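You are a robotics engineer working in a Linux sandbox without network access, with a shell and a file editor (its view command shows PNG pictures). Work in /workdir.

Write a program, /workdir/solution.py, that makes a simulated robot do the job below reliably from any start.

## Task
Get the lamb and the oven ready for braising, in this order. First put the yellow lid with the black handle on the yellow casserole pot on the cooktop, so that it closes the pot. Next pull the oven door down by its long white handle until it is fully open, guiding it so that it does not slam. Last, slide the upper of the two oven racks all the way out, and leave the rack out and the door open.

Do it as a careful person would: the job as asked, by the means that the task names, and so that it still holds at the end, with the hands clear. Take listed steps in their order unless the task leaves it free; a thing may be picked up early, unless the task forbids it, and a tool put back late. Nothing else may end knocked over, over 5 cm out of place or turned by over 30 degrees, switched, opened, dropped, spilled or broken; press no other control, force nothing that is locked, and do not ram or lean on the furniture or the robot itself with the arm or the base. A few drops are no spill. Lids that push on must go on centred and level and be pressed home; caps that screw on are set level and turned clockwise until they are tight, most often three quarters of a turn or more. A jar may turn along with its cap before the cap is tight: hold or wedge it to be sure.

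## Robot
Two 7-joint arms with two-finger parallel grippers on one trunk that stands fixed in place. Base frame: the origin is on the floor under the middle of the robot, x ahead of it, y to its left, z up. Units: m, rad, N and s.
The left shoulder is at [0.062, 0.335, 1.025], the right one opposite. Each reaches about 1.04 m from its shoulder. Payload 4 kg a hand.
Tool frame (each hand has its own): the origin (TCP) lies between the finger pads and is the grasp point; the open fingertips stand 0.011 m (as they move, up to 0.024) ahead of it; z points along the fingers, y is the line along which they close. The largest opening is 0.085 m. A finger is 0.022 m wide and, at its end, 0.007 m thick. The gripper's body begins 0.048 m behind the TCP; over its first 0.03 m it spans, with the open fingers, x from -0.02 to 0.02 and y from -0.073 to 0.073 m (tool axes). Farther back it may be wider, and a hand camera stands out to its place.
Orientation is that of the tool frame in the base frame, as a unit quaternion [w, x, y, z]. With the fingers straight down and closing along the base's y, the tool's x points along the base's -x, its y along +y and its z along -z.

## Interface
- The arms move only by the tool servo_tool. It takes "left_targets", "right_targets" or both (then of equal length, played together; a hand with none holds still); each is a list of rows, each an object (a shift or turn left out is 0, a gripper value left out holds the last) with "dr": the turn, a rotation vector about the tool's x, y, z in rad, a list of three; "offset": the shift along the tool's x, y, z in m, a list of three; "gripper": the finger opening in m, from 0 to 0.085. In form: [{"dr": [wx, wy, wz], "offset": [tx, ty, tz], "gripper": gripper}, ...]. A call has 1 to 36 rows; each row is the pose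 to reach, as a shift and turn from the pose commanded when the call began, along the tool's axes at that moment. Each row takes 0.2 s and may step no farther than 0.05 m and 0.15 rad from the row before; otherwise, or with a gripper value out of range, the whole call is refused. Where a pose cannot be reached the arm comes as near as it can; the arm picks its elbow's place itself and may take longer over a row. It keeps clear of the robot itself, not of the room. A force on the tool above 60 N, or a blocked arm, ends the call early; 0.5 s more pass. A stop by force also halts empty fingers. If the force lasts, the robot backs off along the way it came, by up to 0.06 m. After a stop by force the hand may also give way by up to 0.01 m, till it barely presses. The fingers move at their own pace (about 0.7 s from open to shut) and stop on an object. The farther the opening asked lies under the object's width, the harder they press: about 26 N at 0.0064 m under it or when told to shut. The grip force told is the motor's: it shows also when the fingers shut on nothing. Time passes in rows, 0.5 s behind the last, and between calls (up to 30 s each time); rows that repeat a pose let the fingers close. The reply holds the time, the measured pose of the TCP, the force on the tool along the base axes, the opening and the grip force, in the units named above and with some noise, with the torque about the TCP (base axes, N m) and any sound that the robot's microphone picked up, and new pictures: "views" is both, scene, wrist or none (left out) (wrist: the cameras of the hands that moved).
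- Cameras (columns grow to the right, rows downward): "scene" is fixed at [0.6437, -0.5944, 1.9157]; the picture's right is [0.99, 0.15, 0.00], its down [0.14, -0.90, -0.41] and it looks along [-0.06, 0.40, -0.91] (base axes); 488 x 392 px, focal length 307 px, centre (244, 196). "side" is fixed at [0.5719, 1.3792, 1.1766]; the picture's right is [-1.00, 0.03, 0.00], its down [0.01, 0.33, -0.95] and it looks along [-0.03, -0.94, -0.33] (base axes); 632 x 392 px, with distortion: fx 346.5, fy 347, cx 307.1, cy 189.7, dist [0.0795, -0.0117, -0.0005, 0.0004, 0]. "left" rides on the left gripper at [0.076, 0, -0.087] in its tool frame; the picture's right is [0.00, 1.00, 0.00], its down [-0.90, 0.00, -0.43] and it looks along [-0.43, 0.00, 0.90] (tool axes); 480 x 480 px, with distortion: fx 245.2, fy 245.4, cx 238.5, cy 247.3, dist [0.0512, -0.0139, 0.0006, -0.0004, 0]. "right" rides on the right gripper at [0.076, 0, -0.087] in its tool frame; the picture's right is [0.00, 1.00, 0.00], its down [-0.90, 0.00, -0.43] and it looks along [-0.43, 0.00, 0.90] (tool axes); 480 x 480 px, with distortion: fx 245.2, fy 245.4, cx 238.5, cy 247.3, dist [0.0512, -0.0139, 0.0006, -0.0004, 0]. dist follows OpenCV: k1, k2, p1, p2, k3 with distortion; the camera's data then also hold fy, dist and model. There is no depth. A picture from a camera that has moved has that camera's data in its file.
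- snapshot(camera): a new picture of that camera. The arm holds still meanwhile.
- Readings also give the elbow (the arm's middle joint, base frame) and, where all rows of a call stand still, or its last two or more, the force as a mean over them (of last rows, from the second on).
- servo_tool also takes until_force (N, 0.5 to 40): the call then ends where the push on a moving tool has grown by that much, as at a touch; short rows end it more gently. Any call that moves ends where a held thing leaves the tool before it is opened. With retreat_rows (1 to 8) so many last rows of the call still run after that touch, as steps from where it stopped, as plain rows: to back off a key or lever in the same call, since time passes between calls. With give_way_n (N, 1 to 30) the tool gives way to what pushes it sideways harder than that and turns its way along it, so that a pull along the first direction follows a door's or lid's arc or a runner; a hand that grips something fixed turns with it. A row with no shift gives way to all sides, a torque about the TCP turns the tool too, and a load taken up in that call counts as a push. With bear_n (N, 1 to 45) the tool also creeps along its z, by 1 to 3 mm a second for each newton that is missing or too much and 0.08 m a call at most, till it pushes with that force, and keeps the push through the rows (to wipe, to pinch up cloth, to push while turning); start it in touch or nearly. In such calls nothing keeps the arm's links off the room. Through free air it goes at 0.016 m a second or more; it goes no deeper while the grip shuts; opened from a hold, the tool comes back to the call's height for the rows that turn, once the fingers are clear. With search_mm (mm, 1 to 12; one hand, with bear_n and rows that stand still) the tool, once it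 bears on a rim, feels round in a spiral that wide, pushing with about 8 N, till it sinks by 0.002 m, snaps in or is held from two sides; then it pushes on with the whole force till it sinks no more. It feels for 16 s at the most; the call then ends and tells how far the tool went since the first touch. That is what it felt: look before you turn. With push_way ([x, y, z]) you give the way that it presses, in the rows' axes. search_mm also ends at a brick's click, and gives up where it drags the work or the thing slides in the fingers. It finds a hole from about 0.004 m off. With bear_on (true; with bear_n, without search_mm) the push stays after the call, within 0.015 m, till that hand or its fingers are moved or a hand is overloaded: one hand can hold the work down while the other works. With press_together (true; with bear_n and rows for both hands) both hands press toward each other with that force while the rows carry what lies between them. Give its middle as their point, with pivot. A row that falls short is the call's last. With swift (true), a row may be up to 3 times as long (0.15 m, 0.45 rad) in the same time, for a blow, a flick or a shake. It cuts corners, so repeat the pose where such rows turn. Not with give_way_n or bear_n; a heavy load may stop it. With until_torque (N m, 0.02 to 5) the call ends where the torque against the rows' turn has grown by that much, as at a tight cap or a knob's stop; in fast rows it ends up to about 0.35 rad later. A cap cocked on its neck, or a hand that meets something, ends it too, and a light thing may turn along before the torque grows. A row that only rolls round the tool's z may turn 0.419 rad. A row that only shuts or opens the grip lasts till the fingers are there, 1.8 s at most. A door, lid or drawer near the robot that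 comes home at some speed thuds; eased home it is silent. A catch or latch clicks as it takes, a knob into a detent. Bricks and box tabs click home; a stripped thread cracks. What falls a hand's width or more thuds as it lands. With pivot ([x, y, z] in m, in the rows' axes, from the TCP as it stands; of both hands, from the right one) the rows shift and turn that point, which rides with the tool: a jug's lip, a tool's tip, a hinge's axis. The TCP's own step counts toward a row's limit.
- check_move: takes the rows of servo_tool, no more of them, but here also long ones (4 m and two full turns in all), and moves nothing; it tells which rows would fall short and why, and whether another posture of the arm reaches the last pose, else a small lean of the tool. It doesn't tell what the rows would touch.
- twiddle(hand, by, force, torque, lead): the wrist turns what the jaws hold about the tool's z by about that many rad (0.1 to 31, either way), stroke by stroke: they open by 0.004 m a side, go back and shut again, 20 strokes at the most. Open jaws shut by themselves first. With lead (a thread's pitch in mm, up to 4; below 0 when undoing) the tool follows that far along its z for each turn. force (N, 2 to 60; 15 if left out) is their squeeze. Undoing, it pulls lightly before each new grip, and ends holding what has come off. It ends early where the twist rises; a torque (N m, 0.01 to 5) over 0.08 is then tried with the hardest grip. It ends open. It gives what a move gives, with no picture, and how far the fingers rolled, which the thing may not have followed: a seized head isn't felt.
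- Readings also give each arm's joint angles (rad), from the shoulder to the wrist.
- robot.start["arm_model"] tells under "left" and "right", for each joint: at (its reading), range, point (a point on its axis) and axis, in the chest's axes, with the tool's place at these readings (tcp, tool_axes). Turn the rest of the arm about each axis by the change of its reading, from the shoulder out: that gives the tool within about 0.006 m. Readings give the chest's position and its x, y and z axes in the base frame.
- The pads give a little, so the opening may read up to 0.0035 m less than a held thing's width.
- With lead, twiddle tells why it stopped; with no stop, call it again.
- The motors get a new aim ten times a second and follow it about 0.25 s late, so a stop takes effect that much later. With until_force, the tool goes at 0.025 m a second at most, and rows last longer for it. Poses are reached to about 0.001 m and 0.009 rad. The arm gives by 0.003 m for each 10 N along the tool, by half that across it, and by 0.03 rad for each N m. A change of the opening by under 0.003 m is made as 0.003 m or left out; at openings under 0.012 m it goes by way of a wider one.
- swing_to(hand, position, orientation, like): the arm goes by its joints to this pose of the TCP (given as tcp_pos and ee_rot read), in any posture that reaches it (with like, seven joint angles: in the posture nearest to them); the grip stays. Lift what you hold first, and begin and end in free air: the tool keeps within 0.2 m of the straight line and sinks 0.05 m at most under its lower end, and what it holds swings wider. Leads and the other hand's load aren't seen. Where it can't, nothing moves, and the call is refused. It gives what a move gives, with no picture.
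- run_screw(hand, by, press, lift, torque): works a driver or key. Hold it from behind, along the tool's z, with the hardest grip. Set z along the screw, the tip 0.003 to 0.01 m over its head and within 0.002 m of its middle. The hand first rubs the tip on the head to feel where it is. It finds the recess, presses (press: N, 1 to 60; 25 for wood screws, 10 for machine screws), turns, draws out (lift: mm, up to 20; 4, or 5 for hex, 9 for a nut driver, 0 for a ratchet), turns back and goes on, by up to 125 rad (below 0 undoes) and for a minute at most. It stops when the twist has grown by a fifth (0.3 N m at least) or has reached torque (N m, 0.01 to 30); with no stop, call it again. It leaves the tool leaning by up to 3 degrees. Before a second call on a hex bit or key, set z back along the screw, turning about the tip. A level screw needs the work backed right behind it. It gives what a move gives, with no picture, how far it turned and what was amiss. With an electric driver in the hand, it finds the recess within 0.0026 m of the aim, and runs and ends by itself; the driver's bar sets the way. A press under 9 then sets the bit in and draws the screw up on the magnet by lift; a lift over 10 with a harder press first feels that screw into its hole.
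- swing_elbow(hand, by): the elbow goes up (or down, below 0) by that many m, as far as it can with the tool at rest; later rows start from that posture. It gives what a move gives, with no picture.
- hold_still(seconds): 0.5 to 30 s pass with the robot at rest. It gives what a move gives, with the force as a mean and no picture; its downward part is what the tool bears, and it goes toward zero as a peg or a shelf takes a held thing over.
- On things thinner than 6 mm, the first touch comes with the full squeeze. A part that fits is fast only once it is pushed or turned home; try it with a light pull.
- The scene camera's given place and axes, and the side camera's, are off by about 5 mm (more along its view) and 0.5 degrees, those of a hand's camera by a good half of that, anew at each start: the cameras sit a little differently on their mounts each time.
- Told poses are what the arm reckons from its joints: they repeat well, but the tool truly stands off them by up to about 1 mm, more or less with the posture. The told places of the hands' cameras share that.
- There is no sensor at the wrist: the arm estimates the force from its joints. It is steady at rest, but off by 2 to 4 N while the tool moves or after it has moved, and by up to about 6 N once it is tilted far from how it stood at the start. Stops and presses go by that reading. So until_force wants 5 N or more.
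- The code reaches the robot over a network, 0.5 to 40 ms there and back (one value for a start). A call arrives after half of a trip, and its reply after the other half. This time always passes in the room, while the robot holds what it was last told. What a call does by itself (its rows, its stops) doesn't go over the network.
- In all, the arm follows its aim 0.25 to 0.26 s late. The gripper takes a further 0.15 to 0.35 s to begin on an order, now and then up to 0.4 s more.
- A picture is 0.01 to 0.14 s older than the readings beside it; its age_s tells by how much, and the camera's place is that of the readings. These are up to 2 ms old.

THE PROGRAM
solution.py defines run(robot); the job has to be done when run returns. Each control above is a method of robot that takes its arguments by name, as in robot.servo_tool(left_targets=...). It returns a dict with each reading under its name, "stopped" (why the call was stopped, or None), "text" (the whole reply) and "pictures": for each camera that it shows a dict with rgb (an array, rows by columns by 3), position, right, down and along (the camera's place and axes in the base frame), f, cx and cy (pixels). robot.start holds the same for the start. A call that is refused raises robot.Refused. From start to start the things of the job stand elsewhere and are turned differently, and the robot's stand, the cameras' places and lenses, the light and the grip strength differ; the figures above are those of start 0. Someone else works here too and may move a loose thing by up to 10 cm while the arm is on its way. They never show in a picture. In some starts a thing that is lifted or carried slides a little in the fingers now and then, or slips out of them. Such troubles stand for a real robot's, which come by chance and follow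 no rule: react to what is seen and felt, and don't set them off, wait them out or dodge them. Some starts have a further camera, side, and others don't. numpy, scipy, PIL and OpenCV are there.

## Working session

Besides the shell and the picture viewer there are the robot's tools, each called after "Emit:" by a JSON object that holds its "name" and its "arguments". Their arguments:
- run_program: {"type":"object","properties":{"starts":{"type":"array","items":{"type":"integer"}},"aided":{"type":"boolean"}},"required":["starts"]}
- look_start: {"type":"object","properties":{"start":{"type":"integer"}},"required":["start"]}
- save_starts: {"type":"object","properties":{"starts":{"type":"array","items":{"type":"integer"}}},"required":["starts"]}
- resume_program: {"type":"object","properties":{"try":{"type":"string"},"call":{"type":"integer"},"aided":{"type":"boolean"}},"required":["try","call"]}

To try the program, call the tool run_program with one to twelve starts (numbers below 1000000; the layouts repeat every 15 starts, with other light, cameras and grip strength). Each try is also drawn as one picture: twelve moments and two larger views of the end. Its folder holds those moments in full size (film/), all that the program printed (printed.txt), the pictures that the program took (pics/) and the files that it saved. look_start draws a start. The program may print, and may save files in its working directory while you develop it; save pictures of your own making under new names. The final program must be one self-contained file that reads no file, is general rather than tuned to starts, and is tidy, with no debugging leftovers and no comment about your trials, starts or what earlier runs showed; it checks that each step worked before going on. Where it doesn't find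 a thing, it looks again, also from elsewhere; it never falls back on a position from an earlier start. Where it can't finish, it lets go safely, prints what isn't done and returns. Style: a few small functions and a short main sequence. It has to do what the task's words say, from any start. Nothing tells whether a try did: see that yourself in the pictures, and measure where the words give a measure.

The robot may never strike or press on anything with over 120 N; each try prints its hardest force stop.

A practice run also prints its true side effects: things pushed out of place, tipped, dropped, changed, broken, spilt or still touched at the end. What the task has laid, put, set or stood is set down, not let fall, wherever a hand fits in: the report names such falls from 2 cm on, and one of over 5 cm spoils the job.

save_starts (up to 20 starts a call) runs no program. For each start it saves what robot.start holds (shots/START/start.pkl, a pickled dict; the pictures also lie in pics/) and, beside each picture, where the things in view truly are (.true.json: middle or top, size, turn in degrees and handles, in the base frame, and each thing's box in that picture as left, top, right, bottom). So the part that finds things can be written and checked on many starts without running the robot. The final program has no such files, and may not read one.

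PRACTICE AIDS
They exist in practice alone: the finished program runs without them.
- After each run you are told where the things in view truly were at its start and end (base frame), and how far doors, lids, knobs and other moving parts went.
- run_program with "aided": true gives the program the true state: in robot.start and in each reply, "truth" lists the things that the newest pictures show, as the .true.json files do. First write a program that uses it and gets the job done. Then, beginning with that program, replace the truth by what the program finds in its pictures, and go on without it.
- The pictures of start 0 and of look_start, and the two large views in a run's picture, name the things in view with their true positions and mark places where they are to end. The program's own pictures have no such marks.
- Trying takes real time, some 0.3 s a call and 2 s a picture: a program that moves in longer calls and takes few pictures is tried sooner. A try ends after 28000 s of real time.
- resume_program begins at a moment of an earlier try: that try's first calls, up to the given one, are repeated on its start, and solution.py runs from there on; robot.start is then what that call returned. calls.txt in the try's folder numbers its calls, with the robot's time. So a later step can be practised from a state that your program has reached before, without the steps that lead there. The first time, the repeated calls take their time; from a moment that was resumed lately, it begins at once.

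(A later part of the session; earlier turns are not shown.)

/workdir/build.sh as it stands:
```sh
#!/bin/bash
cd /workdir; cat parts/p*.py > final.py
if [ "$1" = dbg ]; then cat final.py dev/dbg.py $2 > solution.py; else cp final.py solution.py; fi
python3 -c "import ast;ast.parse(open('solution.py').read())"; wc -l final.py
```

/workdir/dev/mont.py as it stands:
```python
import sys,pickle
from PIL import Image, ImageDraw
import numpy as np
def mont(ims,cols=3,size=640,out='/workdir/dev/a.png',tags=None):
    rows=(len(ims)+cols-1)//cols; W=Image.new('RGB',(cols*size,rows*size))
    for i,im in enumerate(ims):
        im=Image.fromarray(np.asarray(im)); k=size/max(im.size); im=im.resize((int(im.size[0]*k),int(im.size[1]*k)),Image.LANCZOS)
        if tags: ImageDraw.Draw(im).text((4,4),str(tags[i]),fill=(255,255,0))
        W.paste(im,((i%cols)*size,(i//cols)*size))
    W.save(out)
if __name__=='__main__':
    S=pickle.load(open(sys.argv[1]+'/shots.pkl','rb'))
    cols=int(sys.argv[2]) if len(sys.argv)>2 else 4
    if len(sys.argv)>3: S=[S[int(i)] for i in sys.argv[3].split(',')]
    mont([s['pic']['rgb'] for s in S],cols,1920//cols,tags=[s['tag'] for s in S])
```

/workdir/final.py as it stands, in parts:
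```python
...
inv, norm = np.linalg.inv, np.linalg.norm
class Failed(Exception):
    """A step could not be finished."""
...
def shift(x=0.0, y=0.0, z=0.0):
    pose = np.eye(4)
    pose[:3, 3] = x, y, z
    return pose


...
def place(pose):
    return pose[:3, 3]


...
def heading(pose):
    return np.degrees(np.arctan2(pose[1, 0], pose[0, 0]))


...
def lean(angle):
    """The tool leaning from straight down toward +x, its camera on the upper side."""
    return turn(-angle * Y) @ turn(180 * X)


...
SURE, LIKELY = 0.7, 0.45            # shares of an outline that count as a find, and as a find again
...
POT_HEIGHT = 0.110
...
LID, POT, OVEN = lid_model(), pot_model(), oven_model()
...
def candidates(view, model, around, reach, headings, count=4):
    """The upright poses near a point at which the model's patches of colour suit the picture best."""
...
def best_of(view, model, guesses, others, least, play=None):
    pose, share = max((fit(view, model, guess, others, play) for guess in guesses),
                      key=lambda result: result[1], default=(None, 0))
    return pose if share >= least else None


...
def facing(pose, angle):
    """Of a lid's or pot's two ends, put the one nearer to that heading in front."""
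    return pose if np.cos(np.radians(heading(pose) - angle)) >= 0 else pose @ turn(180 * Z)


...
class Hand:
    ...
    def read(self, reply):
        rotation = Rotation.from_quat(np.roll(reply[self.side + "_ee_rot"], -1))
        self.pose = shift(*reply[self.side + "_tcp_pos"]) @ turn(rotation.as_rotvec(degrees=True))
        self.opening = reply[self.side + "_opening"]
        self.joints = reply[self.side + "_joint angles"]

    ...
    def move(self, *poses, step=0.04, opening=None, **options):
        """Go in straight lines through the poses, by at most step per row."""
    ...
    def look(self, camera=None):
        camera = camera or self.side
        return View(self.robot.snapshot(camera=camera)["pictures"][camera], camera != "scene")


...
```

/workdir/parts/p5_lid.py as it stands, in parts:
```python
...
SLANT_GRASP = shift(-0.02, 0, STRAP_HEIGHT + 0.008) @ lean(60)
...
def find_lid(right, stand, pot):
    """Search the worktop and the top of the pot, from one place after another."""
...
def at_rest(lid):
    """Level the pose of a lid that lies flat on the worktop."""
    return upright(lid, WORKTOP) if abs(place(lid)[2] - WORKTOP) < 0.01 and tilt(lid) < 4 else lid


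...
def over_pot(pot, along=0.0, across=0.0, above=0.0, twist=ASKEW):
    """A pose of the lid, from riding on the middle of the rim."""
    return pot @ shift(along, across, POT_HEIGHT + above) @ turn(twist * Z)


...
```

```bash
cd /workdir; cat parts/p4_hand.py parts/p5_lid.py
```

```text
# ---------------------------------------------------------------- moving

class Hand:
    """One arm with its gripper and camera."""

    def __init__(self, robot, side):
        self.robot, self.side = robot, side
        self.read(robot.start)
        self.aim = self.pose

    def read(self, reply):
        rotation = Rotation.from_quat(np.roll(reply[self.side + "_ee_rot"], -1))
        self.pose = shift(*reply[self.side + "_tcp_pos"]) @ turn(rotation.as_rotvec(degrees=True))
        self.opening = reply[self.side + "_opening"]
        self.joints = reply[self.side + "_joint angles"]

    def call(self, control, **arguments):
        try:
            reply = control(**arguments)
        except self.robot.Refused as refusal:
            raise Failed(f"the {self.side} arm refused a move: {refusal}") from None
        self.read(reply)
        return reply["stopped"]

    def follow(self, path, **options):
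        """Go through (pose, opening or None) rows; True if until_force ended the move at a touch."""
        for first in range(0, len(path), 36):
            rows, start = [], inv(self.aim)
            for pose, opening in path[first:first + 36]:
                step = start @ pose
                rows.append({"offset": place(step).tolist(), "dr": np.radians(spin(step)).tolist()})
                if opening is not None:
                    rows[-1]["gripper"] = float(opening)
            stopped = self.call(self.robot.servo_tool, **{self.side + "_targets": rows}, **options)
            short = not alike(self.pose, pose, 0.025, 10)
            self.aim = self.pose if stopped or short else pose
            if stopped and "as was asked" in stopped:
                return True
            if stopped or short:
                raise Failed(stopped or f"the {self.side} hand fell short of a pose")
        return False

    def move(self, *poses, step=0.04, opening=None, **options):
        """Go in straight lines through the poses, by at most step per row."""
        path, start = [], self.aim
        for pose in poses:
            way, rotation = place(pose) - place(start), spin(inv(start) @ pose)
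            rows = int(max(norm(way) / step, norm(rotation) / min(7, 250 * step))) + 1
            path += [(shift(*way * k / rows) @ start @ turn(rotation * k / rows), opening) for k in range(1, rows + 1)]
            start = pose
        return self.follow(path, **options)

    def swing(self, pose, posture):
        quaternion = np.roll(Rotation.from_matrix(pose[:3, :3]).as_quat(), 1)
        stopped = self.call(self.robot.swing_to, hand=self.side, position=place(pose).tolist(),
                            orientation=quaternion.tolist(), like=posture)
        self.aim = self.pose
        if stopped:
            raise Failed(stopped)

    def holds(self, width):
        return abs(self.opening - width) < 0.004

    def pinch(self, width):
        self.follow([(self.aim, 0)])
        if not self.holds(width):
            raise Failed(f"the {self.side} fingers shut to {self.opening:.3f} m, not to {width} m")

    def release(self, opening=0.085):
        self.follow([(self.aim, opening)])
        self.aim = self.pose

    def look(self, camera=None):
        camera = camera or self.side
        return View(self.robot.snapshot(camera=camera)["pictures"][camera], camera != "scene")


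# ---------------------------------------------------------------- finding the oven and the pot

SURVEY_POSTURE = [-0.7, 0.1, -0.3, 1.7, -0.8, 0.9, 1.2]


def before_oven(oven, along, out, height, angle):
    """The tool in front of the oven, leaning toward it."""
    return oven @ shift(along, out, height) @ turn(-90 * Z) @ lean(angle)


def find_oven(left):
    """Look round from above the worktop, then measure the oven from straight in front."""
    for bearing in (-30, 0, -55, 30):
        left.swing(shift(0.55, 0.33, 1.17) @ turn(bearing * Z) @ lean(48), SURVEY_POSTURE)
        oven = search(left.look(), OVEN, 0.75 * X, 0.55, np.arange(0, 180, 4))
        if oven is None:
            continue
        left.move(before_oven(oven, 0, 0.38, 0.95, 58))
        oven = search(left.look(), OVEN, place(oven) * (1, 1, 0), 0.3, heading(oven) + np.arange(-12, 13, 4))
        left.move(shift(z=0.22) @ left.aim)
        if oven is not None:
            window = shift(z=0.5)
            return upright(oven @ window, 0)
    raise Failed("the oven was not found")


def find_pot(left, oven):
    """Find the pot on the cooktop and leave the left camera watching its long side."""
    for along, height in ((0, 1.15), (-0.15, 1.2), (0.15, 1.1)):
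        left.move(before_oven(oven, along, 0.12, height, 72))
        pot = search(left.look(), POT, carried(oven, np.array([0, -0.25, WORKTOP])), 0.35, np.arange(0, 180, 10))
        if pot is not None:
            pot = facing(upright(pot, WORKTOP), 0)
            left.move(pot @ shift(-0.04, 0.36, 0.175) @ turn(-90 * Z) @ lean(76))
            return pot
    raise Failed("the pot was not found")


# ---------------------------------------------------------------- the lid
# The cooktop lies at the end of the right arm's reach. So the lid is first stood beside it,
# then taken with a slanting hand, laid on the near rim and slid on. It slides askew, which
# keeps it level on its flange, and drops in when it is turned straight over the middle.

TOP_GRASP = shift(z=STRAP_HEIGHT) @ lean(0)
SLANT_GRASP = shift(-0.02, 0, STRAP_HEIGHT + 0.008) @ lean(60)
BESIDE_COOKTOP = np.array([-0.55, -0.17, WORKTOP])
ASKEW = -10
ON_SUPPORT = (0.03, 0.03, 0.003, 0.5, 0.5, 15)
IN_HAND = (0.01, 0.006, 0.01, 1, 4, 2)


def find_lid(right, stand, pot):
    """Search the worktop and the top of the pot, from one place after another."""
    for aside in ((0, 0), (-0.2, 0), (-0.1, 0.15), (-0.15, -0.15)):
        right.move(stand @ shift(*aside, 0.3) @ lean(15))
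        for camera in ("right", "scene"):
            view = right.look(camera)
            guesses = [guess for height in (0, POT_HEIGHT / 2, POT_HEIGHT) for guess in
                       candidates(view, LID, place(stand) + height * Z, 0.5, np.arange(0, 180, 10), 2)]
            lid = best_of(view, LID, guesses, [(POT, pot)], SURE)
            if lid is not None:
                return at_rest(facing(lid, heading(stand)))
    raise Failed("the lid was not found")


def at_rest(lid):
    """Level the pose of a lid that lies flat on the worktop."""
    return upright(lid, WORKTOP) if abs(place(lid)[2] - WORKTOP) < 0.01 and tilt(lid) < 4 else lid


def take_lid(right, lid, pot, grasp, distances):
    """Close in on the handle, looking again at each distance till the lid is where it was last seen."""
    for distance in distances:
        for _ in range(6):
            right.move(lid @ grasp @ shift(z=-distance), opening=0.085)
            seen = locate(right.look(), LID, lid, [(POT, pot)], None if distance > 0.1 else ON_SUPPORT)
            if seen is None:
                raise Failed("the lid is no longer where it was")
            lid, before = at_rest(seen), lid
            if alike(lid, before, 0.006, 3):
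                break
    if right.move(lid @ grasp, step=0.02, until_force=12):
        raise Failed("the hand met something on its way to the lid's handle")
    right.pinch(STRAP_WIDTH)
    return lid


def set_down(right):
    """Lower the lid till it stands, open the fingers and draw them back."""
    if right.holds(STRAP_WIDTH):
        right.move(shift(z=WORKTOP + STRAP_HEIGHT - 0.015 - place(right.aim)[2]) @ right.aim, step=0.005, until_force=9)
    right.release()
    right.move(shift(z=0.02) @ right.aim @ shift(z=-0.06))


def stand_lid(right, lid, pot, stand):
    """Carry the lid, low over the worktop, to where the slanting hand can take it."""
    lid = take_lid(right, lid, pot, TOP_GRASP, (0.2, 0.08, 0.04))
    clear = shift(z=0.025)
    right.move(clear @ lid @ TOP_GRASP, step=0.012)
    right.move(upright(stand, place(lid)[2]) @ clear @ TOP_GRASP, step=0.03)
    set_down(right)


def over_pot(pot, along=0.0, across=0.0, above=0.0, twist=ASKEW):
    """A pose of the lid, from riding on the middle of the rim."""
    return pot @ shift(along, across, POT_HEIGHT + above) @ turn(twist * Z)


def watch(left, lid, pot):
    """The lid and the pot as the left camera sees them, both in one picture."""
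    view = left.look()
    pot = locate(view, POT, pot, [(LID, lid)])
    if pot is None:
        raise Failed("the pot is no longer in sight")
    return best_of(view, LID, [lid], [(POT, pot)], LIKELY, IN_HAND), pot


def bring_to_pot(left, right, lid, pot):
    """Hold the lid over the near rim; return its pose in the hand and the pot's, both by the right camera."""
    held = inv(SLANT_GRASP)
    right.move(shift(z=POT_HEIGHT + 0.03) @ lid @ SLANT_GRASP, step=0.025)
    for _ in range(4):
        right.move(over_pot(pot, -0.19, above=0.03) @ SLANT_GRASP, step=0.03)
        before, (_, pot) = pot, watch(left, right.pose @ held, pot)
        if alike(pot, before, 0.015, 4):
            break
    view = right.look()
    lid, lid_share = fit(view, LID, right.pose @ held, [(POT, pot)], IN_HAND)
    near, pot_share = fit(view, POT, pot, [(LID, lid)], (0.005, 0.006, 0.004, 0.5, 0.5, 2))
    return (inv(right.pose) @ lid, near) if min(lid_share, pot_share) > LIKELY else (held, pot)


def seat_lid(left, right, held, pot, start, twist):
    """Slide the lid to the middle, turn it straight, and stir it till the hand feels it drop in."""
    def tool(*where):
        return over_pot(pot, *where) @ inv(held)

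    right.move(tool(start, 0, 0.01, twist), tool(0, 0, 0.01, twist), tool(0, 0, 0.003, twist), step=0.01)
    lid, seen = watch(left, right.pose @ held, pot)
    if lid is not None:
        pot = pot @ shift(-np.clip(place(inv(seen) @ lid)[0], -0.02, 0.02))
    riding = place(right.pose)[2]
    right.move(tool(0, 0, 0.003, twist), tool(0, 0, 0, 0), tool(0, 0, -FLANGE, 0), step=0.008)
    for radius in (0.003, 0.005, 0.007):
        if riding - place(right.pose)[2] > 0.7 * FLANGE:
            break
        circle = [tool(1.3 * radius * np.cos(a), radius * np.sin(a), -FLANGE, 0) for a in np.linspace(0, 2 * np.pi, 13)]
        right.move(*circle, tool(0, 0, -FLANGE, 0))


def closes(lid, pot):
    offset = inv(over_pot(pot, above=-FLANGE, twist=0)) @ lid
    return np.all(abs(place(offset)) < (0.006, 0.008, 0.005)) and norm(spin(offset)) < 4


def close_pot(left, right, oven):
    pot = find_pot(left, oven)
    stand = shift(*carried(oven, BESIDE_COOKTOP)) @ turn((heading(pot) + ASKEW) * Z)
    right.move(right.aim @ turn(np.degrees(right.joints[6]) * Z))
    for _ in range(10):
        lid = find_lid(right, stand, pot)
        on_pot = place(lid)[2] > WORKTOP + POT_HEIGHT - 0.02
        seen, pot = watch(left, lid, pot)
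        if on_pot and seen is not None and closes(seen, pot):
            return
        try:
            if on_pot:
                offset = inv(pot) @ take_lid(right, lid, pot, SLANT_GRASP, (0.08, 0.04))
                twist = ASKEW if place(offset)[0] < -0.03 else heading(offset)
                seat_lid(left, right, inv(SLANT_GRASP), pot, place(offset)[0], twist)
            elif alike(lid, stand, 0.03, 10):
                lid = take_lid(right, lid, pot, SLANT_GRASP, (0.08, 0.04))
                seat_lid(left, right, *bring_to_pot(left, right, lid, pot), -0.14, ASKEW)
            else:
                stand_lid(right, lid, pot, stand)
                continue
        except Failed as trouble:
            print(f"Starting over with the lid: {trouble}")
        let_go_of_lid(right, pot, stand)
    raise Failed("the lid would not go on")


def let_go_of_lid(right, pot, stand):
    """Leave a held lid on the pot if it is well over it, else beside the cooktop."""
    if right.holds(STRAP_WIDTH) and norm(place(inv(pot) @ right.pose)[:2]) > 0.13:
        right.move(shift(*(place(stand) - place(right.aim))[:2]) @ right.aim)
    set_down(right)
```

```bash
cd /workdir; cat parts/p6_oven.py; cat dev/dbg.py; cat dev/T.py
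```

```text
# ---------------------------------------------------------------- the door
# Rows: door angle, the tool's pitch, swivel and roll, the opening, how far past the bar the
# fingertips reach, and the steps taken to get there. The bar is pinched up to 58 degrees. From
# there on the door sinks by its own weight, and the hand turns so that the bar rests on the
# fingers, as low as the arm can go.

PINCHED = [(0, 45, 0, 0, 0.023, 0.021, 0), (30, 60, 0, 0, 0.023, 0.021, 20), (58, 74, 0, 0, 0.023, 0.021, 19)]
CRADLED = [PINCHED[-1], (58, 74, 0, 0, 0.033, 0.019, 3), (58, 74, 12, 25, 0.05, 0.019, 6),
           (58, 72, 22, 45, 0.07, 0.019, 5), (58, 70, 30, 60, 0.085, 0.019, 5), (58, 66, 30, 90, 0.085, 0.019, 6),
           (62, 60, 0, 90, 0.085, 0.017, 8), (70, 50, 0, 90, 0.02, 0.017, 8), (78, 44, 0, 90, 0.02, 0.015, 8),
           (82, 40, 0, 90, 0.02, 0.015, 6)]
DOOR_POSTURE = [0.2, 1.07, 0.0, 1.5, -1.9, 0.5, -2.4]


def door_at(oven, angle):
    return oven @ shift(z=HINGE_HEIGHT) @ turn(-angle * X)


def fingertip(opening):
    """How far the fingertips stand ahead of the TCP."""
    return np.sqrt(0.05715 ** 2 - (opening / 2 - 0.005) ** 2) - 0.033


def on_handle(oven, angle, pitch, swivel, roll, opening, depth):
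    """The tool with its lower finger against the door's bar."""
    twist = turn(swivel * Y) @ turn(roll * Z)
    tip = carried(twist, lattice([-0.011, 0.011], [opening / 2, opening / 2 + 0.007], [fingertip(opening)]))
    bar = door_at(oven, angle) @ shift(*HANDLE) @ turn((angle - pitch) * X) @ turn(180 * Y)
    return bar @ shift(0.03, HANDLE_WIDTH / 2 - tip[:, 1].min(), depth - tip[::2, 2].mean()) @ twist


def between(rows):
    return [key for a, b in zip(rows, rows[1:]) for key in np.linspace(a[:6], b[:6], b[6] + 1)[1:]]


def door_angle(left, oven):
    """How far the door stands open, by its window; None if it is too far open to show it."""
    left.move(before_oven(oven, 0, 0.55, 0.95, 50))
    view, still = left.look(), (0.008, 0.006, 0.004, 1.5, 0.5, 0.5)
    guesses = [door_at(oven, angle) @ shift(z=-HINGE_HEIGHT) for angle in range(0, 55, 3)]
    door = best_of(view, OVEN, guesses, (), SURE, still)
    return None if door is None else tilt(door)


def pull_door(left, oven, angle):
    keys = [PINCHED[0][:6], *between(PINCHED)]
    path = [on_handle(oven, *key) for key in keys if key[0] >= angle - 0.75]
    left.swing(path[0] @ shift(z=-0.25), DOOR_POSTURE)
    left.move(path[0] @ shift(z=-0.06), opening=0.05)
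    if left.move(path[0], step=0.02, until_force=12):
        raise Failed("the hand met something on its way to the door's handle")
    left.pinch(HANDLE_WIDTH)
    left.follow([(pose, None) for pose in path[1:]])
    if not left.holds(HANDLE_WIDTH):
        raise Failed("the door's handle left the fingers")
    left.follow([(on_handle(oven, *key), key[4]) for key in between(CRADLED)])
    left.move(shift(*0.07 * oven[:3, 1] + 0.014 * Z) @ left.aim, step=0.003)


def ease_door_home(left, oven):
    """The handle is now out of reach under the door: press its edge down to the stop; return the angle felt."""
    def tool(angle, radius):
        pose = on_handle(oven, *CRADLED[-1][:6])
        pose[:3, 3] = carried(door_at(oven, angle), np.array([-0.03, DOOR_INSIDE, radius]))
        return pose @ shift(z=-fingertip(0.02))

    left.move(tool(76, 0.62), tool(76, 0.53), opening=0.02)
    touched = left.move(tool(84, 0.53), tool(92, 0.53), step=0.005, until_force=10)
    _, out, up = place(inv(door_at(oven, 0)) @ left.pose @ shift(z=fingertip(0.02)))
    left.move(shift(z=0.15) @ left.aim)
    return np.degrees(np.arctan2(out, up) - np.arctan2(DOOR_INSIDE, 0.53)) if touched else 0


def open_door(left, oven):
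    angle = 0
    left.move(before_oven(oven, 0, 0.38, 1.15, 58))
    for _ in range(3):
        try:
            if angle is not None:
                pull_door(left, oven, angle)
            if abs(ease_door_home(left, oven) - DOOR_OPEN) < 2.5:
                return
        except Failed as trouble:
            print(f"Starting over with the door: {trouble}")
            back_off(left)
        angle = door_angle(left, oven)
    raise Failed("the door did not come fully open")


def back_off(hand):
    hand.release(0.05)
    hand.move(hand.aim @ shift(z=-0.08), step=0.02)


# ---------------------------------------------------------------- the rack

def at_rack(oven, out, height, angle=90):
    """The tool pointing into the oven, its fingers one over the other."""
    return before_oven(oven, -0.1, out, height, angle) @ turn(90 * Z)


def find_upper_rack(left, oven, front):
    """The height of the upper of the bright bars that two views both put at the front of the cavity."""
    heights, across = np.arange(0.3, 0.73, 0.001), np.linspace(-0.25, -0.05, 40)
    points = carried(oven, lattice(across, [front], heights)).reshape(len(across), -1, 3)
    bars = np.inf
    for height in (0.68, 0.58):
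        left.move(at_rack(oven, front + 0.33, height, 73), opening=0.085)
        view = left.look()
        bright = view.shade(view.pixels(points), -DARK)
        ridge = np.median(bright - np.maximum(np.roll(bright, 12, 1), np.roll(bright, -12, 1)), axis=0)
        bars = np.minimum(bars, gaussian_filter1d(ridge, 2))
    found = heights[(bars == maximum_filter(bars, 60)) & (bars > max(0.3 * bars.max(), 5))]
    if len(found) == 0 or found[-1] < heights.mean():
        raise Failed("the upper rack was not found")
    return found[-1]


def pull_rack(left, oven):
    front = RACK_FRONT
    for _ in range(3):
        try:
            height = find_upper_rack(left, oven, front)
            left.move(at_rack(oven, front + 0.07, height), opening=0.05)
            if left.move(at_rack(oven, front, height), step=0.02, until_force=12):
                raise Failed("the hand met something on its way to the rack")
            left.pinch(RACK_BAR)
            stop = left.move(at_rack(oven, RACK_FRONT + RACK_TRAVEL + 0.03, height), step=0.005, until_force=20)
            if left.holds(RACK_BAR):
                front = place(inv(oven) @ left.pose)[1]
            if stop and front > RACK_FRONT + RACK_TRAVEL - 0.01:
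                left.move(left.aim @ shift(z=-0.003))
                back_off(left)
                return
        except Failed as trouble:
            print(f"Starting over with the rack: {trouble}")
        back_off(left)
    raise Failed("the rack did not come all the way out")


# ---------------------------------------------------------------- the job

def run(robot):
    left, right = Hand(robot, "left"), Hand(robot, "right")
    to_do = ["lid on the pot", "oven door open", "upper rack out"]
    try:
        oven = find_oven(left)
        close_pot(left, right, oven)
        to_do.pop(0)
        open_door(left, oven)
        to_do.pop(0)
        pull_rack(left, oven)
        to_do.pop(0)
        left.move(shift(z=0.2) @ left.aim)
        print("Done: the pot is closed, the door is open and the upper rack is out.")
    except Failed as trouble:
        print(f"Stopped: {trouble}. Not done: {', '.join(to_do) or 'nothing'}.")

# ---- development logging only
import pickle as _pk, inspect as _in
np.set_printoptions(precision=4,suppress=True,linewidth=220)
_SH=[]; _LOG=open('log.txt','w')
def _log(*a): print(*a,file=_LOG,flush=True)
def _who(): return next((f'{f.function}:{f.lineno}' for f in _in.stack(0)[2:] if f.function not in ('move','follow','call','look','_call','_look','pinch','release','swing','best_of','<genexpr>','_fit','search','locate','_best')),'')
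_oc=Hand.call
def _call(self,control,**a):
    try: reply=control(**a)
    except self.robot.Refused as r:
        _log('REFUSED',_who(),r); raise Failed(f"refused {r}") from None
    self.read(reply); s=self.side
    _log(f"{reply['time_s']:6.1f} {s[0]} {_who():22s} p={place(self.pose)} F={np.array(reply[s+'_contact_force'])} op={self.opening} q={np.round(self.joints,2)}",(reply['stopped'] or '')[:90],*[l[:100] for l in reply['text'].split('\n') if l.startswith(('sound',s+' hand'))])
    return reply['stopped']
Hand.call=_call
def _look(self,camera=None):
    camera=camera or self.side; r=self.robot.snapshot(camera=camera); tr=r.get('truth'); tr=tr['things'] if isinstance(tr,dict) else tr
    _SH.append(dict(tag=_who(),cam=camera,pic=r['pictures'][camera],truth=tr,pose=self.pose)); _pk.dump(_SH,open('shots.pkl','wb'))
    _log('   LOOK',len(_SH)-1,camera,_who(),*[f"{t['name'][-4:]} {t['centre']} {t.get('yaw','')} {t.get('tilt','')} {t.get('now','')}" for t in tr or [] if t['name'] in ('casserole lid','casserole pot','oven door','upper oven rack')])
    return View(r['pictures'][camera],camera!='scene')
Hand.look=_look
_nm={id(LID):'lid',id(POT):'pot',id(OVEN):'oven'}
def best_of(view, model, guesses, others, least, play=None):
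    R=sorted((fit(view, model, guess, others, play) for guess in guesses),key=lambda r:-r[1])
    if R: _log('      ',_nm[id(model)],place(R[0][0]),'%.1f %.1f'%(heading(R[0][0]),tilt(R[0][0])),np.round([r[1] for r in R],2),least)
    return R[0][0] if R and R[0][1]>=least else None
import sys,pickle,glob,time,json; sys.path.insert(0,'/workdir/dev')
for f in ('p1_geometry','p2_models','p3_vision'): exec(open(f'/workdir/parts/{f}.py').read())
from base import thing
from mont import mont
np.set_printoptions(precision=1,suppress=True,linewidth=200)
def tpose(t): return shift(t['centre'][0],t['centre'][1],t['centre'][2]-t['size'][2]/2)@turn(((t['yaw']+90)%180-90)*Z)
def opose(d):
    a=-np.array(d['axis']); return shift(d['pivot'][0],d['pivot'][1])@turn(np.degrees(np.arctan2(a[1],a[0]))*Z)
def shots(pat='021_start*'):
    for d in sorted(glob.glob('/workdir/runs/'+pat)):
        for s in pickle.load(open(d+'/shots.pkl','rb')): s['run']=d.split('/')[-1]; yield s
def err(T0,T):
    if T is None: return np.full(6,999.)
    E=inv(T0)@T
    if E[0,0]<0: E=E@turn(180*Z)
    return np.r_[place(E)*1000,spin(E)]
def draw(view,items,scale=2):
    im=cv2.resize(view.picture['rgb'],None,fx=scale,fy=scale,interpolation=cv2.INTER_CUBIC)
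    for k,(m,T) in enumerate(items):
        pts,nr,tg,w=edges(view,m,T,items[:k]+items[k+1:],3); px=view.pixels(carried(T,pts)); ms=abs(np.sum(px*nr,1)-tg)
        for p,ww,e in zip(px,w,ms):
            cv2.circle(im,tuple(np.rint((p+0.5)*scale-0.5).astype(int).tolist()),2,(0,0,255) if np.isnan(ww) else (0,200,0) if ww>0.3 and e<1.3 else (255,0,0),-1)
    return im
```

```bash
cd /workdir; sed -E 's/  +/ /g; s/ pot \[[^]]*\] -150.0 0//; s/ door \[[^]]*\]/ door/' runs/025_start1/log.txt | cut -c1-200 | tail -42; tail -25 runs/025_start1/calls.txt | cut -c1-120
```

```text
 LOOK 11 right take_lid:450 lid [0.587, -0.408, 0.952] 20.0 0 door -0.0
 lid [ 0.585 -0.4038 0.9126] 20.4 0.3 [1. 1. 0.15 0.13 0.08] 0.45
 46.5 r take_lid:449 p=[ 0.5337 -0.4222 1.0104] F=[-2. 1.2 -0.8] op=0.0851 q=[-0.5 0.28 0.23 2.29 -1.69 0.92 2.45] 
 LOOK 12 right take_lid:450 lid [0.587, -0.408, 0.952] 20.0 0 door -0.0
 lid [ 0.5849 -0.404 0.9128] 20.4 0.3 [0.91 0.91 0.15 0.04 0.03] 0.45
 48.9 r take_lid:456 p=[ 0.5666 -0.4107 0.9903] F=[-2.8 -0.3 0.3] op=0.0851 q=[-0.44 0.36 0.2 2.26 -1.82 0.88 2.52] 
 50.8 r take_lid:458 p=[ 0.567 -0.4148 0.991 ] F=[-1. -3.4 3. ] op=0.0221 q=[-0.44 0.36 0.21 2.25 -1.82 0.88 2.52] 
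 53.3 r bring_to_pot:496 p=[ 0.567 -0.4112 1.1306] F=[ -3.6 0.3 -17.5] op=0.0221 q=[-0.4 0.08 0.21 2. -1.3 0.83 1.8 ] 
 56.1 r bring_to_pot:498 p=[ 0.767 -0.4483 1.1311] F=[ -3.2 0.3 -16.9] op=0.0221 q=[-0.31 0.51 0.2 1.41 -1.24 0.79 1.52] 
 LOOK 13 left watch:486 lid [0.787, -0.441, 1.092] 20.0 1 door -0.0
 pot [ 0.9506 -0.3459 0.9158] 29.2 0.1 [0.88 0.86 0.86 0.21 0.11] 0.45
 lid [ 0.7806 -0.4427 1.0557] 19.9 1.5 [0.79] 0.45
 LOOK 14 right bring_to_pot:502 lid [0.787, -0.441, 1.092] 20.0 1 door -0.0
 61.2 r seat_lid:513 p=[ 0.935 -0.3557 1.102 ] F=[-2.4 1.2 -9.7] op=0.0221 q=[-0.07 0.89 0.31 0.77 -1.03 0.78 1. ] 
 LOOK 15 left watch:486 lid [0.954, -0.349, 1.062] 19.0 0 door -0.0
 pot [ 0.9515 -0.3473 0.9138] 29.9 0.1 [0.95 0.95 0.95 0.25 0.24] 0.45
 lid [ 0.9467 -0.3483 1.0254] 20.2 1.8 [0.49] 0.45
 63.5 r seat_lid:518 p=[ 0.9408 -0.3568 1.1004] F=[-1.8 0.5 -7.2] op=0.0221 q=[-0.18 1. 0.25 0.52 -1.04 0.98 1.06] 
 66.9 r seat_lid:523 p=[ 0.9415 -0.3561 1.0985] F=[-2. 2.7 -6.3] op=0.0221 q=[-0.18 1.01 0.24 0.52 -1.04 0.98 1.06] 
 68.3 r set_down:465 p=[ 0.9406 -0.3561 1.0982] F=[-0.5 2.6 -6.2] op=0.0221 q=[-0.18 1. 0.22 0.57 -1.05 0.95 1.1 ] stopped in row 4 (right hand): the force on the tool changed by as much as was asked;
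 71.0 r set_down:466 p=[ 0.941 -0.3556 1.0924] F=[-2.3 0.1 1.1] op=0.0851 q=[-0.18 1.01 0.23 0.54 -1.03 0.97 1.08] 
 71.9 r set_down:467 p=[ 0.8971 -0.3813 1.1446] F=[-4.2 0.6 -1.1] op=0.0851 q=[-0.22 0.87 0.21 0.67 -1.02 1.02 1.11] 
 74.2 r find_lid:429 p=[ 0.5827 -0.4099 1.2171] F=[-2. 1.4 0.1] op=0.0851 q=[ 0.02 0.41 0.51 0.86 -0.39 1.72 0.69] 
 LOOK 16 right find_lid:431 lid [0.959, -0.346, 1.058] 30.0 0 door -0.0
 lid [ 0.7767 -0.4398 0.9954] 133.3 5.6 [0.25 0.15 0.15 0.13 0.07 0.04] 0.7
 LOOK 17 scene find_lid:431 lid [0.959, -0.346, 1.058] 30.0 0 door -0.0
 lid [ 0.9549 -0.3663 0.9768] 37.3 4.9 [0.59 0.53 0.42 0.28 0.23 0.2 ] 0.7
 77.3 r find_lid:429 p=[ 0.3955 -0.4799 1.2172] F=[-3.6 4.1 -0.3] op=0.0851 q=[-0.07 0.01 0.55 1.33 -0.22 1.65 0.93] 
 LOOK 18 right find_lid:431 lid [0.959, -0.346, 1.058] 30.0 0 door -0.0
 lid [ 0.5471 -0.696 0.9681] 135.9 0.2 [0.21 0.1 0.06 0.06 0.05 0.05] 0.7
 LOOK 19 scene find_lid:431 lid [0.959, -0.346, 1.058] 30.0 0 door -0.0
 lid [ 0.9553 -0.3668 0.9761] 37.1 5.0 [0.55 0.55 0.46 0.37 0.37 0.33] 0.7
 80.5 r find_lid:429 p=[ 0.4375 -0.3053 1.218 ] F=[-0.7 1.3 1. ] op=0.0851 q=[ 0.2 -0.01 0.22 1.35 -0.09 1.56 0.35] 
 LOOK 20 right find_lid:431 lid [0.959, -0.346, 1.058] 30.0 0 door -0.0
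 lid [ 0.6596 -0.2609 0.9721] 133.9 6.9 [0.22 0.17 0.08 0.07 0.07 0.03] 0.7
 LOOK 21 scene find_lid:431 lid [0.959, -0.346, 1.058] 30.0 0 door -0.0
 lid [ 0.9554 -0.3652 0.9773] 38.5 4.3 [0.61 0.55 0.45 0.43 0.4 0.38] 0.7
 83.6 r find_lid:429 p=[ 0.4935 -0.6041 1.216 ] F=[-2.4 0. -0.5] op=0.0851 q=[-0.44 0.44 0.56 0.81 -0.5 1.84 1.13] 
 LOOK 22 right find_lid:431 lid [0.959, -0.346, 1.058] 30.0 0 door -0.0
 lid [ 0.6444 -0.8112 0.9197] 143.3 2.4 [0.12 0.11 0.08 0.07 0.07 0.06] 0.7
 LOOK 23 scene find_lid:431 lid [0.959, -0.346, 1.058] 30.0 0 door -0.0
 lid [ 0.9556 -0.367 0.9757] 37.0 4.9 [0.58 0.55 0.5 0.45 0.38 0.34] 0.7
34 48.9 s servo_tool
35 50.8 s servo_tool
36 53.3 s servo_tool
37 56.1 s servo_tool
38 56.1 s snapshot
39 56.3 s snapshot
40 61.2 s servo_tool
41 61.2 s snapshot
42 63.5 s servo_tool
43 66.9 s servo_tool
44 68.3 s servo_tool
45 71.0 s servo_tool
46 71.9 s servo_tool
47 74.2 s servo_tool
48 74.2 s snapshot
49 74.6 s snapshot
50 77.3 s servo_tool
51 77.3 s snapshot
52 77.7 s snapshot
53 80.5 s servo_tool
54 80.5 s snapshot
55 81.0 s snapshot
56 83.6 s servo_tool
57 83.6 s snapshot
58 84.0 s snapshot
```

```bash
cd /workdir; python3 - <<'E'
s=open('parts/p5_lid.py').read()
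old=s[s.index('def find_lid('):s.index('def at_rest(')]
new='''def find_lid(right, pot, stand):
    """Search the worktop and the top of the pot from one place after another, the nearest first."""
    lookouts = [stand @ shift(*aside, 0.3) @ lean(15) for aside in ((0, 0), (-0.2, 0), (-0.1, 0.15), (-0.15, -0.15))]
    lookouts.append(over_pot(pot) @ SLANT_GRASP @ shift(z=-0.18))
    for lookout in sorted(lookouts, key=lambda pose: norm(place(pose) - place(right.aim))):
        right.move(lookout)
        for camera in ("right", "scene"):
            view = right.look(camera)
            guesses = [guess for height in (0, POT_HEIGHT / 2, POT_HEIGHT) for guess in
                       candidates(view, LID, place(stand) + height * Z, 0.5, np.arange(0, 180, 10), 2)]
            lid = best_of(view, LID, [over_pot(pot, twist=0), *guesses], [(POT, pot)], SURE)
            if lid is not None:
                return at_rest(facing(lid, heading(stand)))
    raise Failed("the lid was not found")


'''
s=s.replace(old,new).replace('find_lid(right, stand, pot)','find_lid(right, pot, stand)')
open('parts/p5_lid.py','w').write(s)
E
./build.sh dbg
cat > dev/L.sh <<'E'
#!/bin/bash
# usage: L.sh rundir [width]
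sed -E 's/  +/ /g; s/ pot \[[^]]*\] -150.0 0//; s/ door \[[^]]*\]/ door/; s/\[ /[/g; s/ \]/]/g; s/stopped in row ([0-9]+) \([a-z]+ hand\): /STOP\1 /; s/the force on the tool changed by as much as was asked;?/touch/' /workdir/runs/$1/log.txt | cut -c1-${2:-170}
E
chmod +x dev/L.sh
```

```text
723 final.py
```

Emit:
{"name": "run_program", "arguments": {"starts": [1], "aided": true}}

```text
start 1: the program ran to its end; ended at 168 s after 82 calls; force stops 0; side effects: none; picture: runs/026_start1/film.png
truly, at the start (base frame, m): casserole lid middle [0.302, -0.441, 0.952], turned 33.0 degrees; casserole pot middle [0.958, -0.345, 0.97], turned -150.0 degrees; oven door middle [0.869, 0.092, 0.516], turned to -0.0 degrees (shut 0.0, open 88.0); front right burner knob middle [0.632, -0.109, 0.848], turned to 0.0 degrees (shut 0.0, open 190.0)
truly, at the end (base frame, m): casserole lid middle [0.955, -0.346, 1.058], turned 31.0 degrees; casserole pot middle [0.958, -0.345, 0.97], turned -150.0 degrees; oven door middle [0.663, 0.298, 0.263], turned to 88.0 degrees (shut 0.0, open 88.0); upper oven rack middle [0.875, 0.087, 0.596], slid to 0.27 (shut 0.0, open 0.27); back right burner knob middle [0.703, -0.038, 0.848], turned to 0.0 degrees (shut 0.0, open 190.0); oven dial middle [0.851, 0.111, 0.848], turned to 0.0 degrees (shut 0.0, open 240.0); front right burner knob middle [0.632, -0.109, 0.848], turned to 0.0 degrees (shut 0.0, open 190.0); pink cutting board middle [0.672, -0.672, 0.922], turned -135.0 degrees; back left burner knob middle [1.0, 0.259, 0.848], turned to 0.0 degrees (shut 0.0, open 190.0)
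truly, parts that move: oven door turns from 0 (shut) to 88 (open) degrees: -0 at the start, -0 to 88 on the way, 88 at the end; front right burner knob turns from 0 (shut) to 190 (open) degrees: 0 at the start, 0 to 0 on the way, 0 at the end; oven dial turns from 0 (shut) to 240 (open) degrees: 0 at the start, 0 to 0 on the way, 0 at the end; back right burner knob turns from 0 (shut) to 190 (open) degrees: 0 at the start, 0 to 0 on the way, 0 at the end; back left burner knob turns from 0 (shut) to 190 (open) degrees: 0 at the start, 0 to 0 on the way, 0 at the end; top kitchen unit drawer slides from 0 (shut) to 635 (open) mm: 0 at the start, 0 to 0 on the way, 0 at the end; second kitchen unit drawer slides from 0 (shut) to 635 (open) mm: 0 at the start, 0 to 0 on the way, 0 at the end; front left burner knob turns from 0 (shut) to 190 (open) degrees: 0 at the start, 0 to 0 on the way, 0 at the end
Done: the pot is closed, the door is open and the upper rack is out.
```

```bash
cd /workdir; dev/L.sh 026_start1 210 | sed -n '/seat_lid/,$p'
```

```text
 67.7 r seat_lid:515 p=[0.9343 -0.3535 1.1022] F=[-4. 2. -9.2] op=0.0221 q=[-0.02 0.9 0.48 0.79 -1.21 0.83 1.07] 
 LOOK 19 left watch:488 lid [0.953, -0.346, 1.062] 20.0 0 door -0.0
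 pot [0.9517 -0.3473 0.9136] 30.0 0.1 [0.93 0.93 0.33 0.27 0.26] 0.45
 lid [0.9457 -0.3447 1.0246] 21.1 2.6 [0.39] 0.45
 69.9 r seat_lid:520 p=[0.937 -0.3562 1.1005] F=[-3.4 3. -6.2] op=0.0221 q=[-0.14 1. 0.41 0.56 -1.22 1.02 1.13] 
 73.2 r seat_lid:525 p=[0.9373 -0.3567 1.0983] F=[-0.2 1.2 -6.3] op=0.0221 q=[-0.13 1.01 0.46 0.56 -1.27 1.04 1.14] 
 74.7 r set_down:467 p=[0.937 -0.3567 1.098] F=[-2.1 -0.1 -6.6] op=0.0221 q=[-0.13 0.99 0.44 0.61 -1.28 1.01 1.18] STOP5 touch the 
 77.6 r set_down:468 p=[0.9364 -0.3579 1.0949] F=[-1.6 0.1 0.5] op=0.0851 q=[-0.13 1. 0.45 0.58 -1.26 1.03 1.15] 
 78.6 r set_down:469 p=[0.8918 -0.3818 1.1467] F=[-3.1 1.8 -0.3] op=0.0851 q=[-0.16 0.86 0.44 0.72 -1.23 1.08 1.19] 
 79.7 r find_lid:431 p=[0.7856 -0.406 1.1909] F=[-0.5 1.8 -0.8] op=0.0851 q=[-0.07 0.5 0.47 1.27 -1.24 0.91 1.33] 
 LOOK 20 right find_lid:433 lid [0.955, -0.346, 1.058] 31.0 0 door -0.0
 lid [0.9518 -0.342 1.0177] 30.2 1.4 [0.94 0.94 0.56 0.44 0.43 0.2 0.2] 0.7
 LOOK 21 left watch:488 lid [0.955, -0.346, 1.058] 31.0 0 door -0.0
 pot [0.9512 -0.3468 0.9144] 29.9 0.0 [0.97 0.93 0.42 0.38 0.25] 0.45
 lid [0.9482 -0.3483 1.0217] 30.0 0.7 [0.63] 0.45
 83.4 l open_door:642 p=[0.5847 0.3693 1.1486] F=[2. -0.9 -1.] op=0.0851 q=[-0.74 0.29 -0.2 1.67 -1.05 1.16 1.78] 
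 97.0 l pull_door:614 p=[0.6663 0.2444 0.9232] F=[0.8 -1.4 -0.8] op=0.0851 q=[0.13 0.63 0.43 1.78 -1.43 0.86 -2.69] 
 98.5 l pull_door:615 p=[0.7611 0.1489 0.7912] F=[0.9 -0.7 -1.] op=0.0504 q=[0.23 1. 0.32 1.49 -1.68 0.71 -2.64] 
 101.6 l pull_door:616 p=[0.7909 0.1185 0.7482] F=[1. -0.6 -1.] op=0.0504 q=[0.26 1.13 0.31 1.34 -1.7 0.67 -2.69] 
 103.1 l pull_door:618 p=[0.7914 0.1185 0.7487] F=[1.2 -1. -1.1] op=0.0216 q=[0.26 1.13 0.31 1.34 -1.7 0.67 -2.69] 
 110.8 l pull_door:619 p=[0.5178 0.3924 0.4941] F=[-2. 3.1 -0.9] op=0.0216 q=[-0.53 1.91 0.36 1.38 -1.92 1.64 -1.53] 
 112.0 l pull_door:619 p=[0.5053 0.4052 0.4595] F=[1.8 4.6 -0.5] op=0.0216 q=[-0.6 2.02 0.36 1.22 -1.9 1.65 -1.57] 
 119.7 l pull_door:622 p=[0.4828 0.4275 0.3825] F=[1.1 -1.5 -4.6] op=0.0612 q=[-0.53 2.01 0.41 1.26 -1.97 1.4 -0.01] 
 124.0 l pull_door:622 p=[0.4568 0.452 0.2446] F=[-0.2 0.2 -2.6] op=0.02 q=[-0.48 2.2 0.47 0.95 -2.03 1.06 -0.17] 
 129.4 l pull_door:623 p=[0.4085 0.5019 0.2595] F=[0.2 -1.6 -1.4] op=0.02 q=[-0.6 2.18 0.56 1. -1.99 1.16 -0.12] 
 131.5 l ease_door_home:633 p=[0.4667 0.4431 0.4282] F=[0.3 0.2 -1.3] op=0.02 q=[-0.36 1.78 0.48 1.62 -2.04 1.24 0.02] 
 136.9 l ease_door_home:634 p=[0.4501 0.4603 0.3204] F=[-0.3 -0.6 1.3] op=0.02 q=[-0.44 2.02 0.48 1.28 -2.05 1.17 -0.05] STOP25 touch the 
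 138.3 l ease_door_home:636 p=[0.4505 0.46 0.47] F=[1.3 -1.7 -1.2] op=0.02 q=[-0.39 1.7 0.53 1.73 -1.98 1.3 0.05] 
 141.6 l find_upper_rack:674 p=[0.5903 0.2214 0.6804] F=[1.2 -2.1 -2.] op=0.0849 q=[-0.35 1.45 -0.05 1.95 -2.09 1.35 -1.31] 
 LOOK 22 left find_upper_rack:675 lid [0.955, -0.346, 1.058] 31.0 0 door 88.0 rack [1.066, -0.104, 0.596] 0.0
 142.8 l find_upper_rack:674 p=[0.5909 0.2208 0.5801] F=[0.2 -2.2 -0.2] op=0.0849 q=[-0.34 1.7 -0.04 1.7 -2.08 1.36 -1.31] 
 LOOK 23 left find_upper_rack:675 lid [0.955, -0.346, 1.058] 31.0 0 door 88.0 rack [1.066, -0.104, 0.596] 0.0
 144.8 l pull_rack:690 p=[0.7738 0.0374 0.5947] F=[1.2 -1.8 -3.1] op=0.0499 q=[-0.01 1.93 -0.32 0.91 -2.18 1.17 -1.62] 
 148.3 l pull_rack:691 p=[0.8242 -0.0117 0.5945] F=[1.8 -1.3 -2.1] op=0.0499 q=[0.12 2.01 -0.35 0.56 -2.17 1. -1.8] 
 149.6 l pull_rack:693 p=[0.8241 -0.0125 0.5961] F=[1.4 -2.4 0.4] op=0.008 q=[0.12 2.01 -0.35 0.56 -2.17 1. -1.8] 
 157.3 l pull_rack:694 p=[0.6996 0.1118 0.5964] F=[2.2 -5.6 3.4] op=0.008 q=[-0.18 1.88 -0.25 1.23 -2.12 1.37 -1.46] 
 162.4 l pull_rack:694 p=[0.6331 0.1782 0.5964] F=[2. -2.6 -0.9] op=0.008 q=[-0.32 1.87 -0.15 1.42 -2.01 1.52 -1.37] STOP23 touch the 
 163.1 l pull_rack:698 p=[0.633 0.1783 0.5964] F=[7.4 -5.8 -1.6] op=0.008 q=[-0.32 1.87 -0.15 1.42 -2.01 1.52 -1.37] 
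 164.8 l back_off:657 p=[0.633 0.1784 0.5962] F=[1.4 -1.5 -1.5] op=0.0499 q=[-0.32 1.87 -0.15 1.42 -2.01 1.51 -1.37] 
 166.4 l back_off:658 p=[0.5739 0.2372 0.5956] F=[1.4 -2. -1.5] op=0.0499 q=[-0.44 1.88 -0.04 1.52 -1.9 1.64 -1.31] 
 167.9 l run:720 p=[0.5734 0.2374 0.7961] F=[1.6 -1.4 -2.9] op=0.0499 q=[-0.45 1.41 -0.05 2.04 -1.91 1.63 -1.26] 
```

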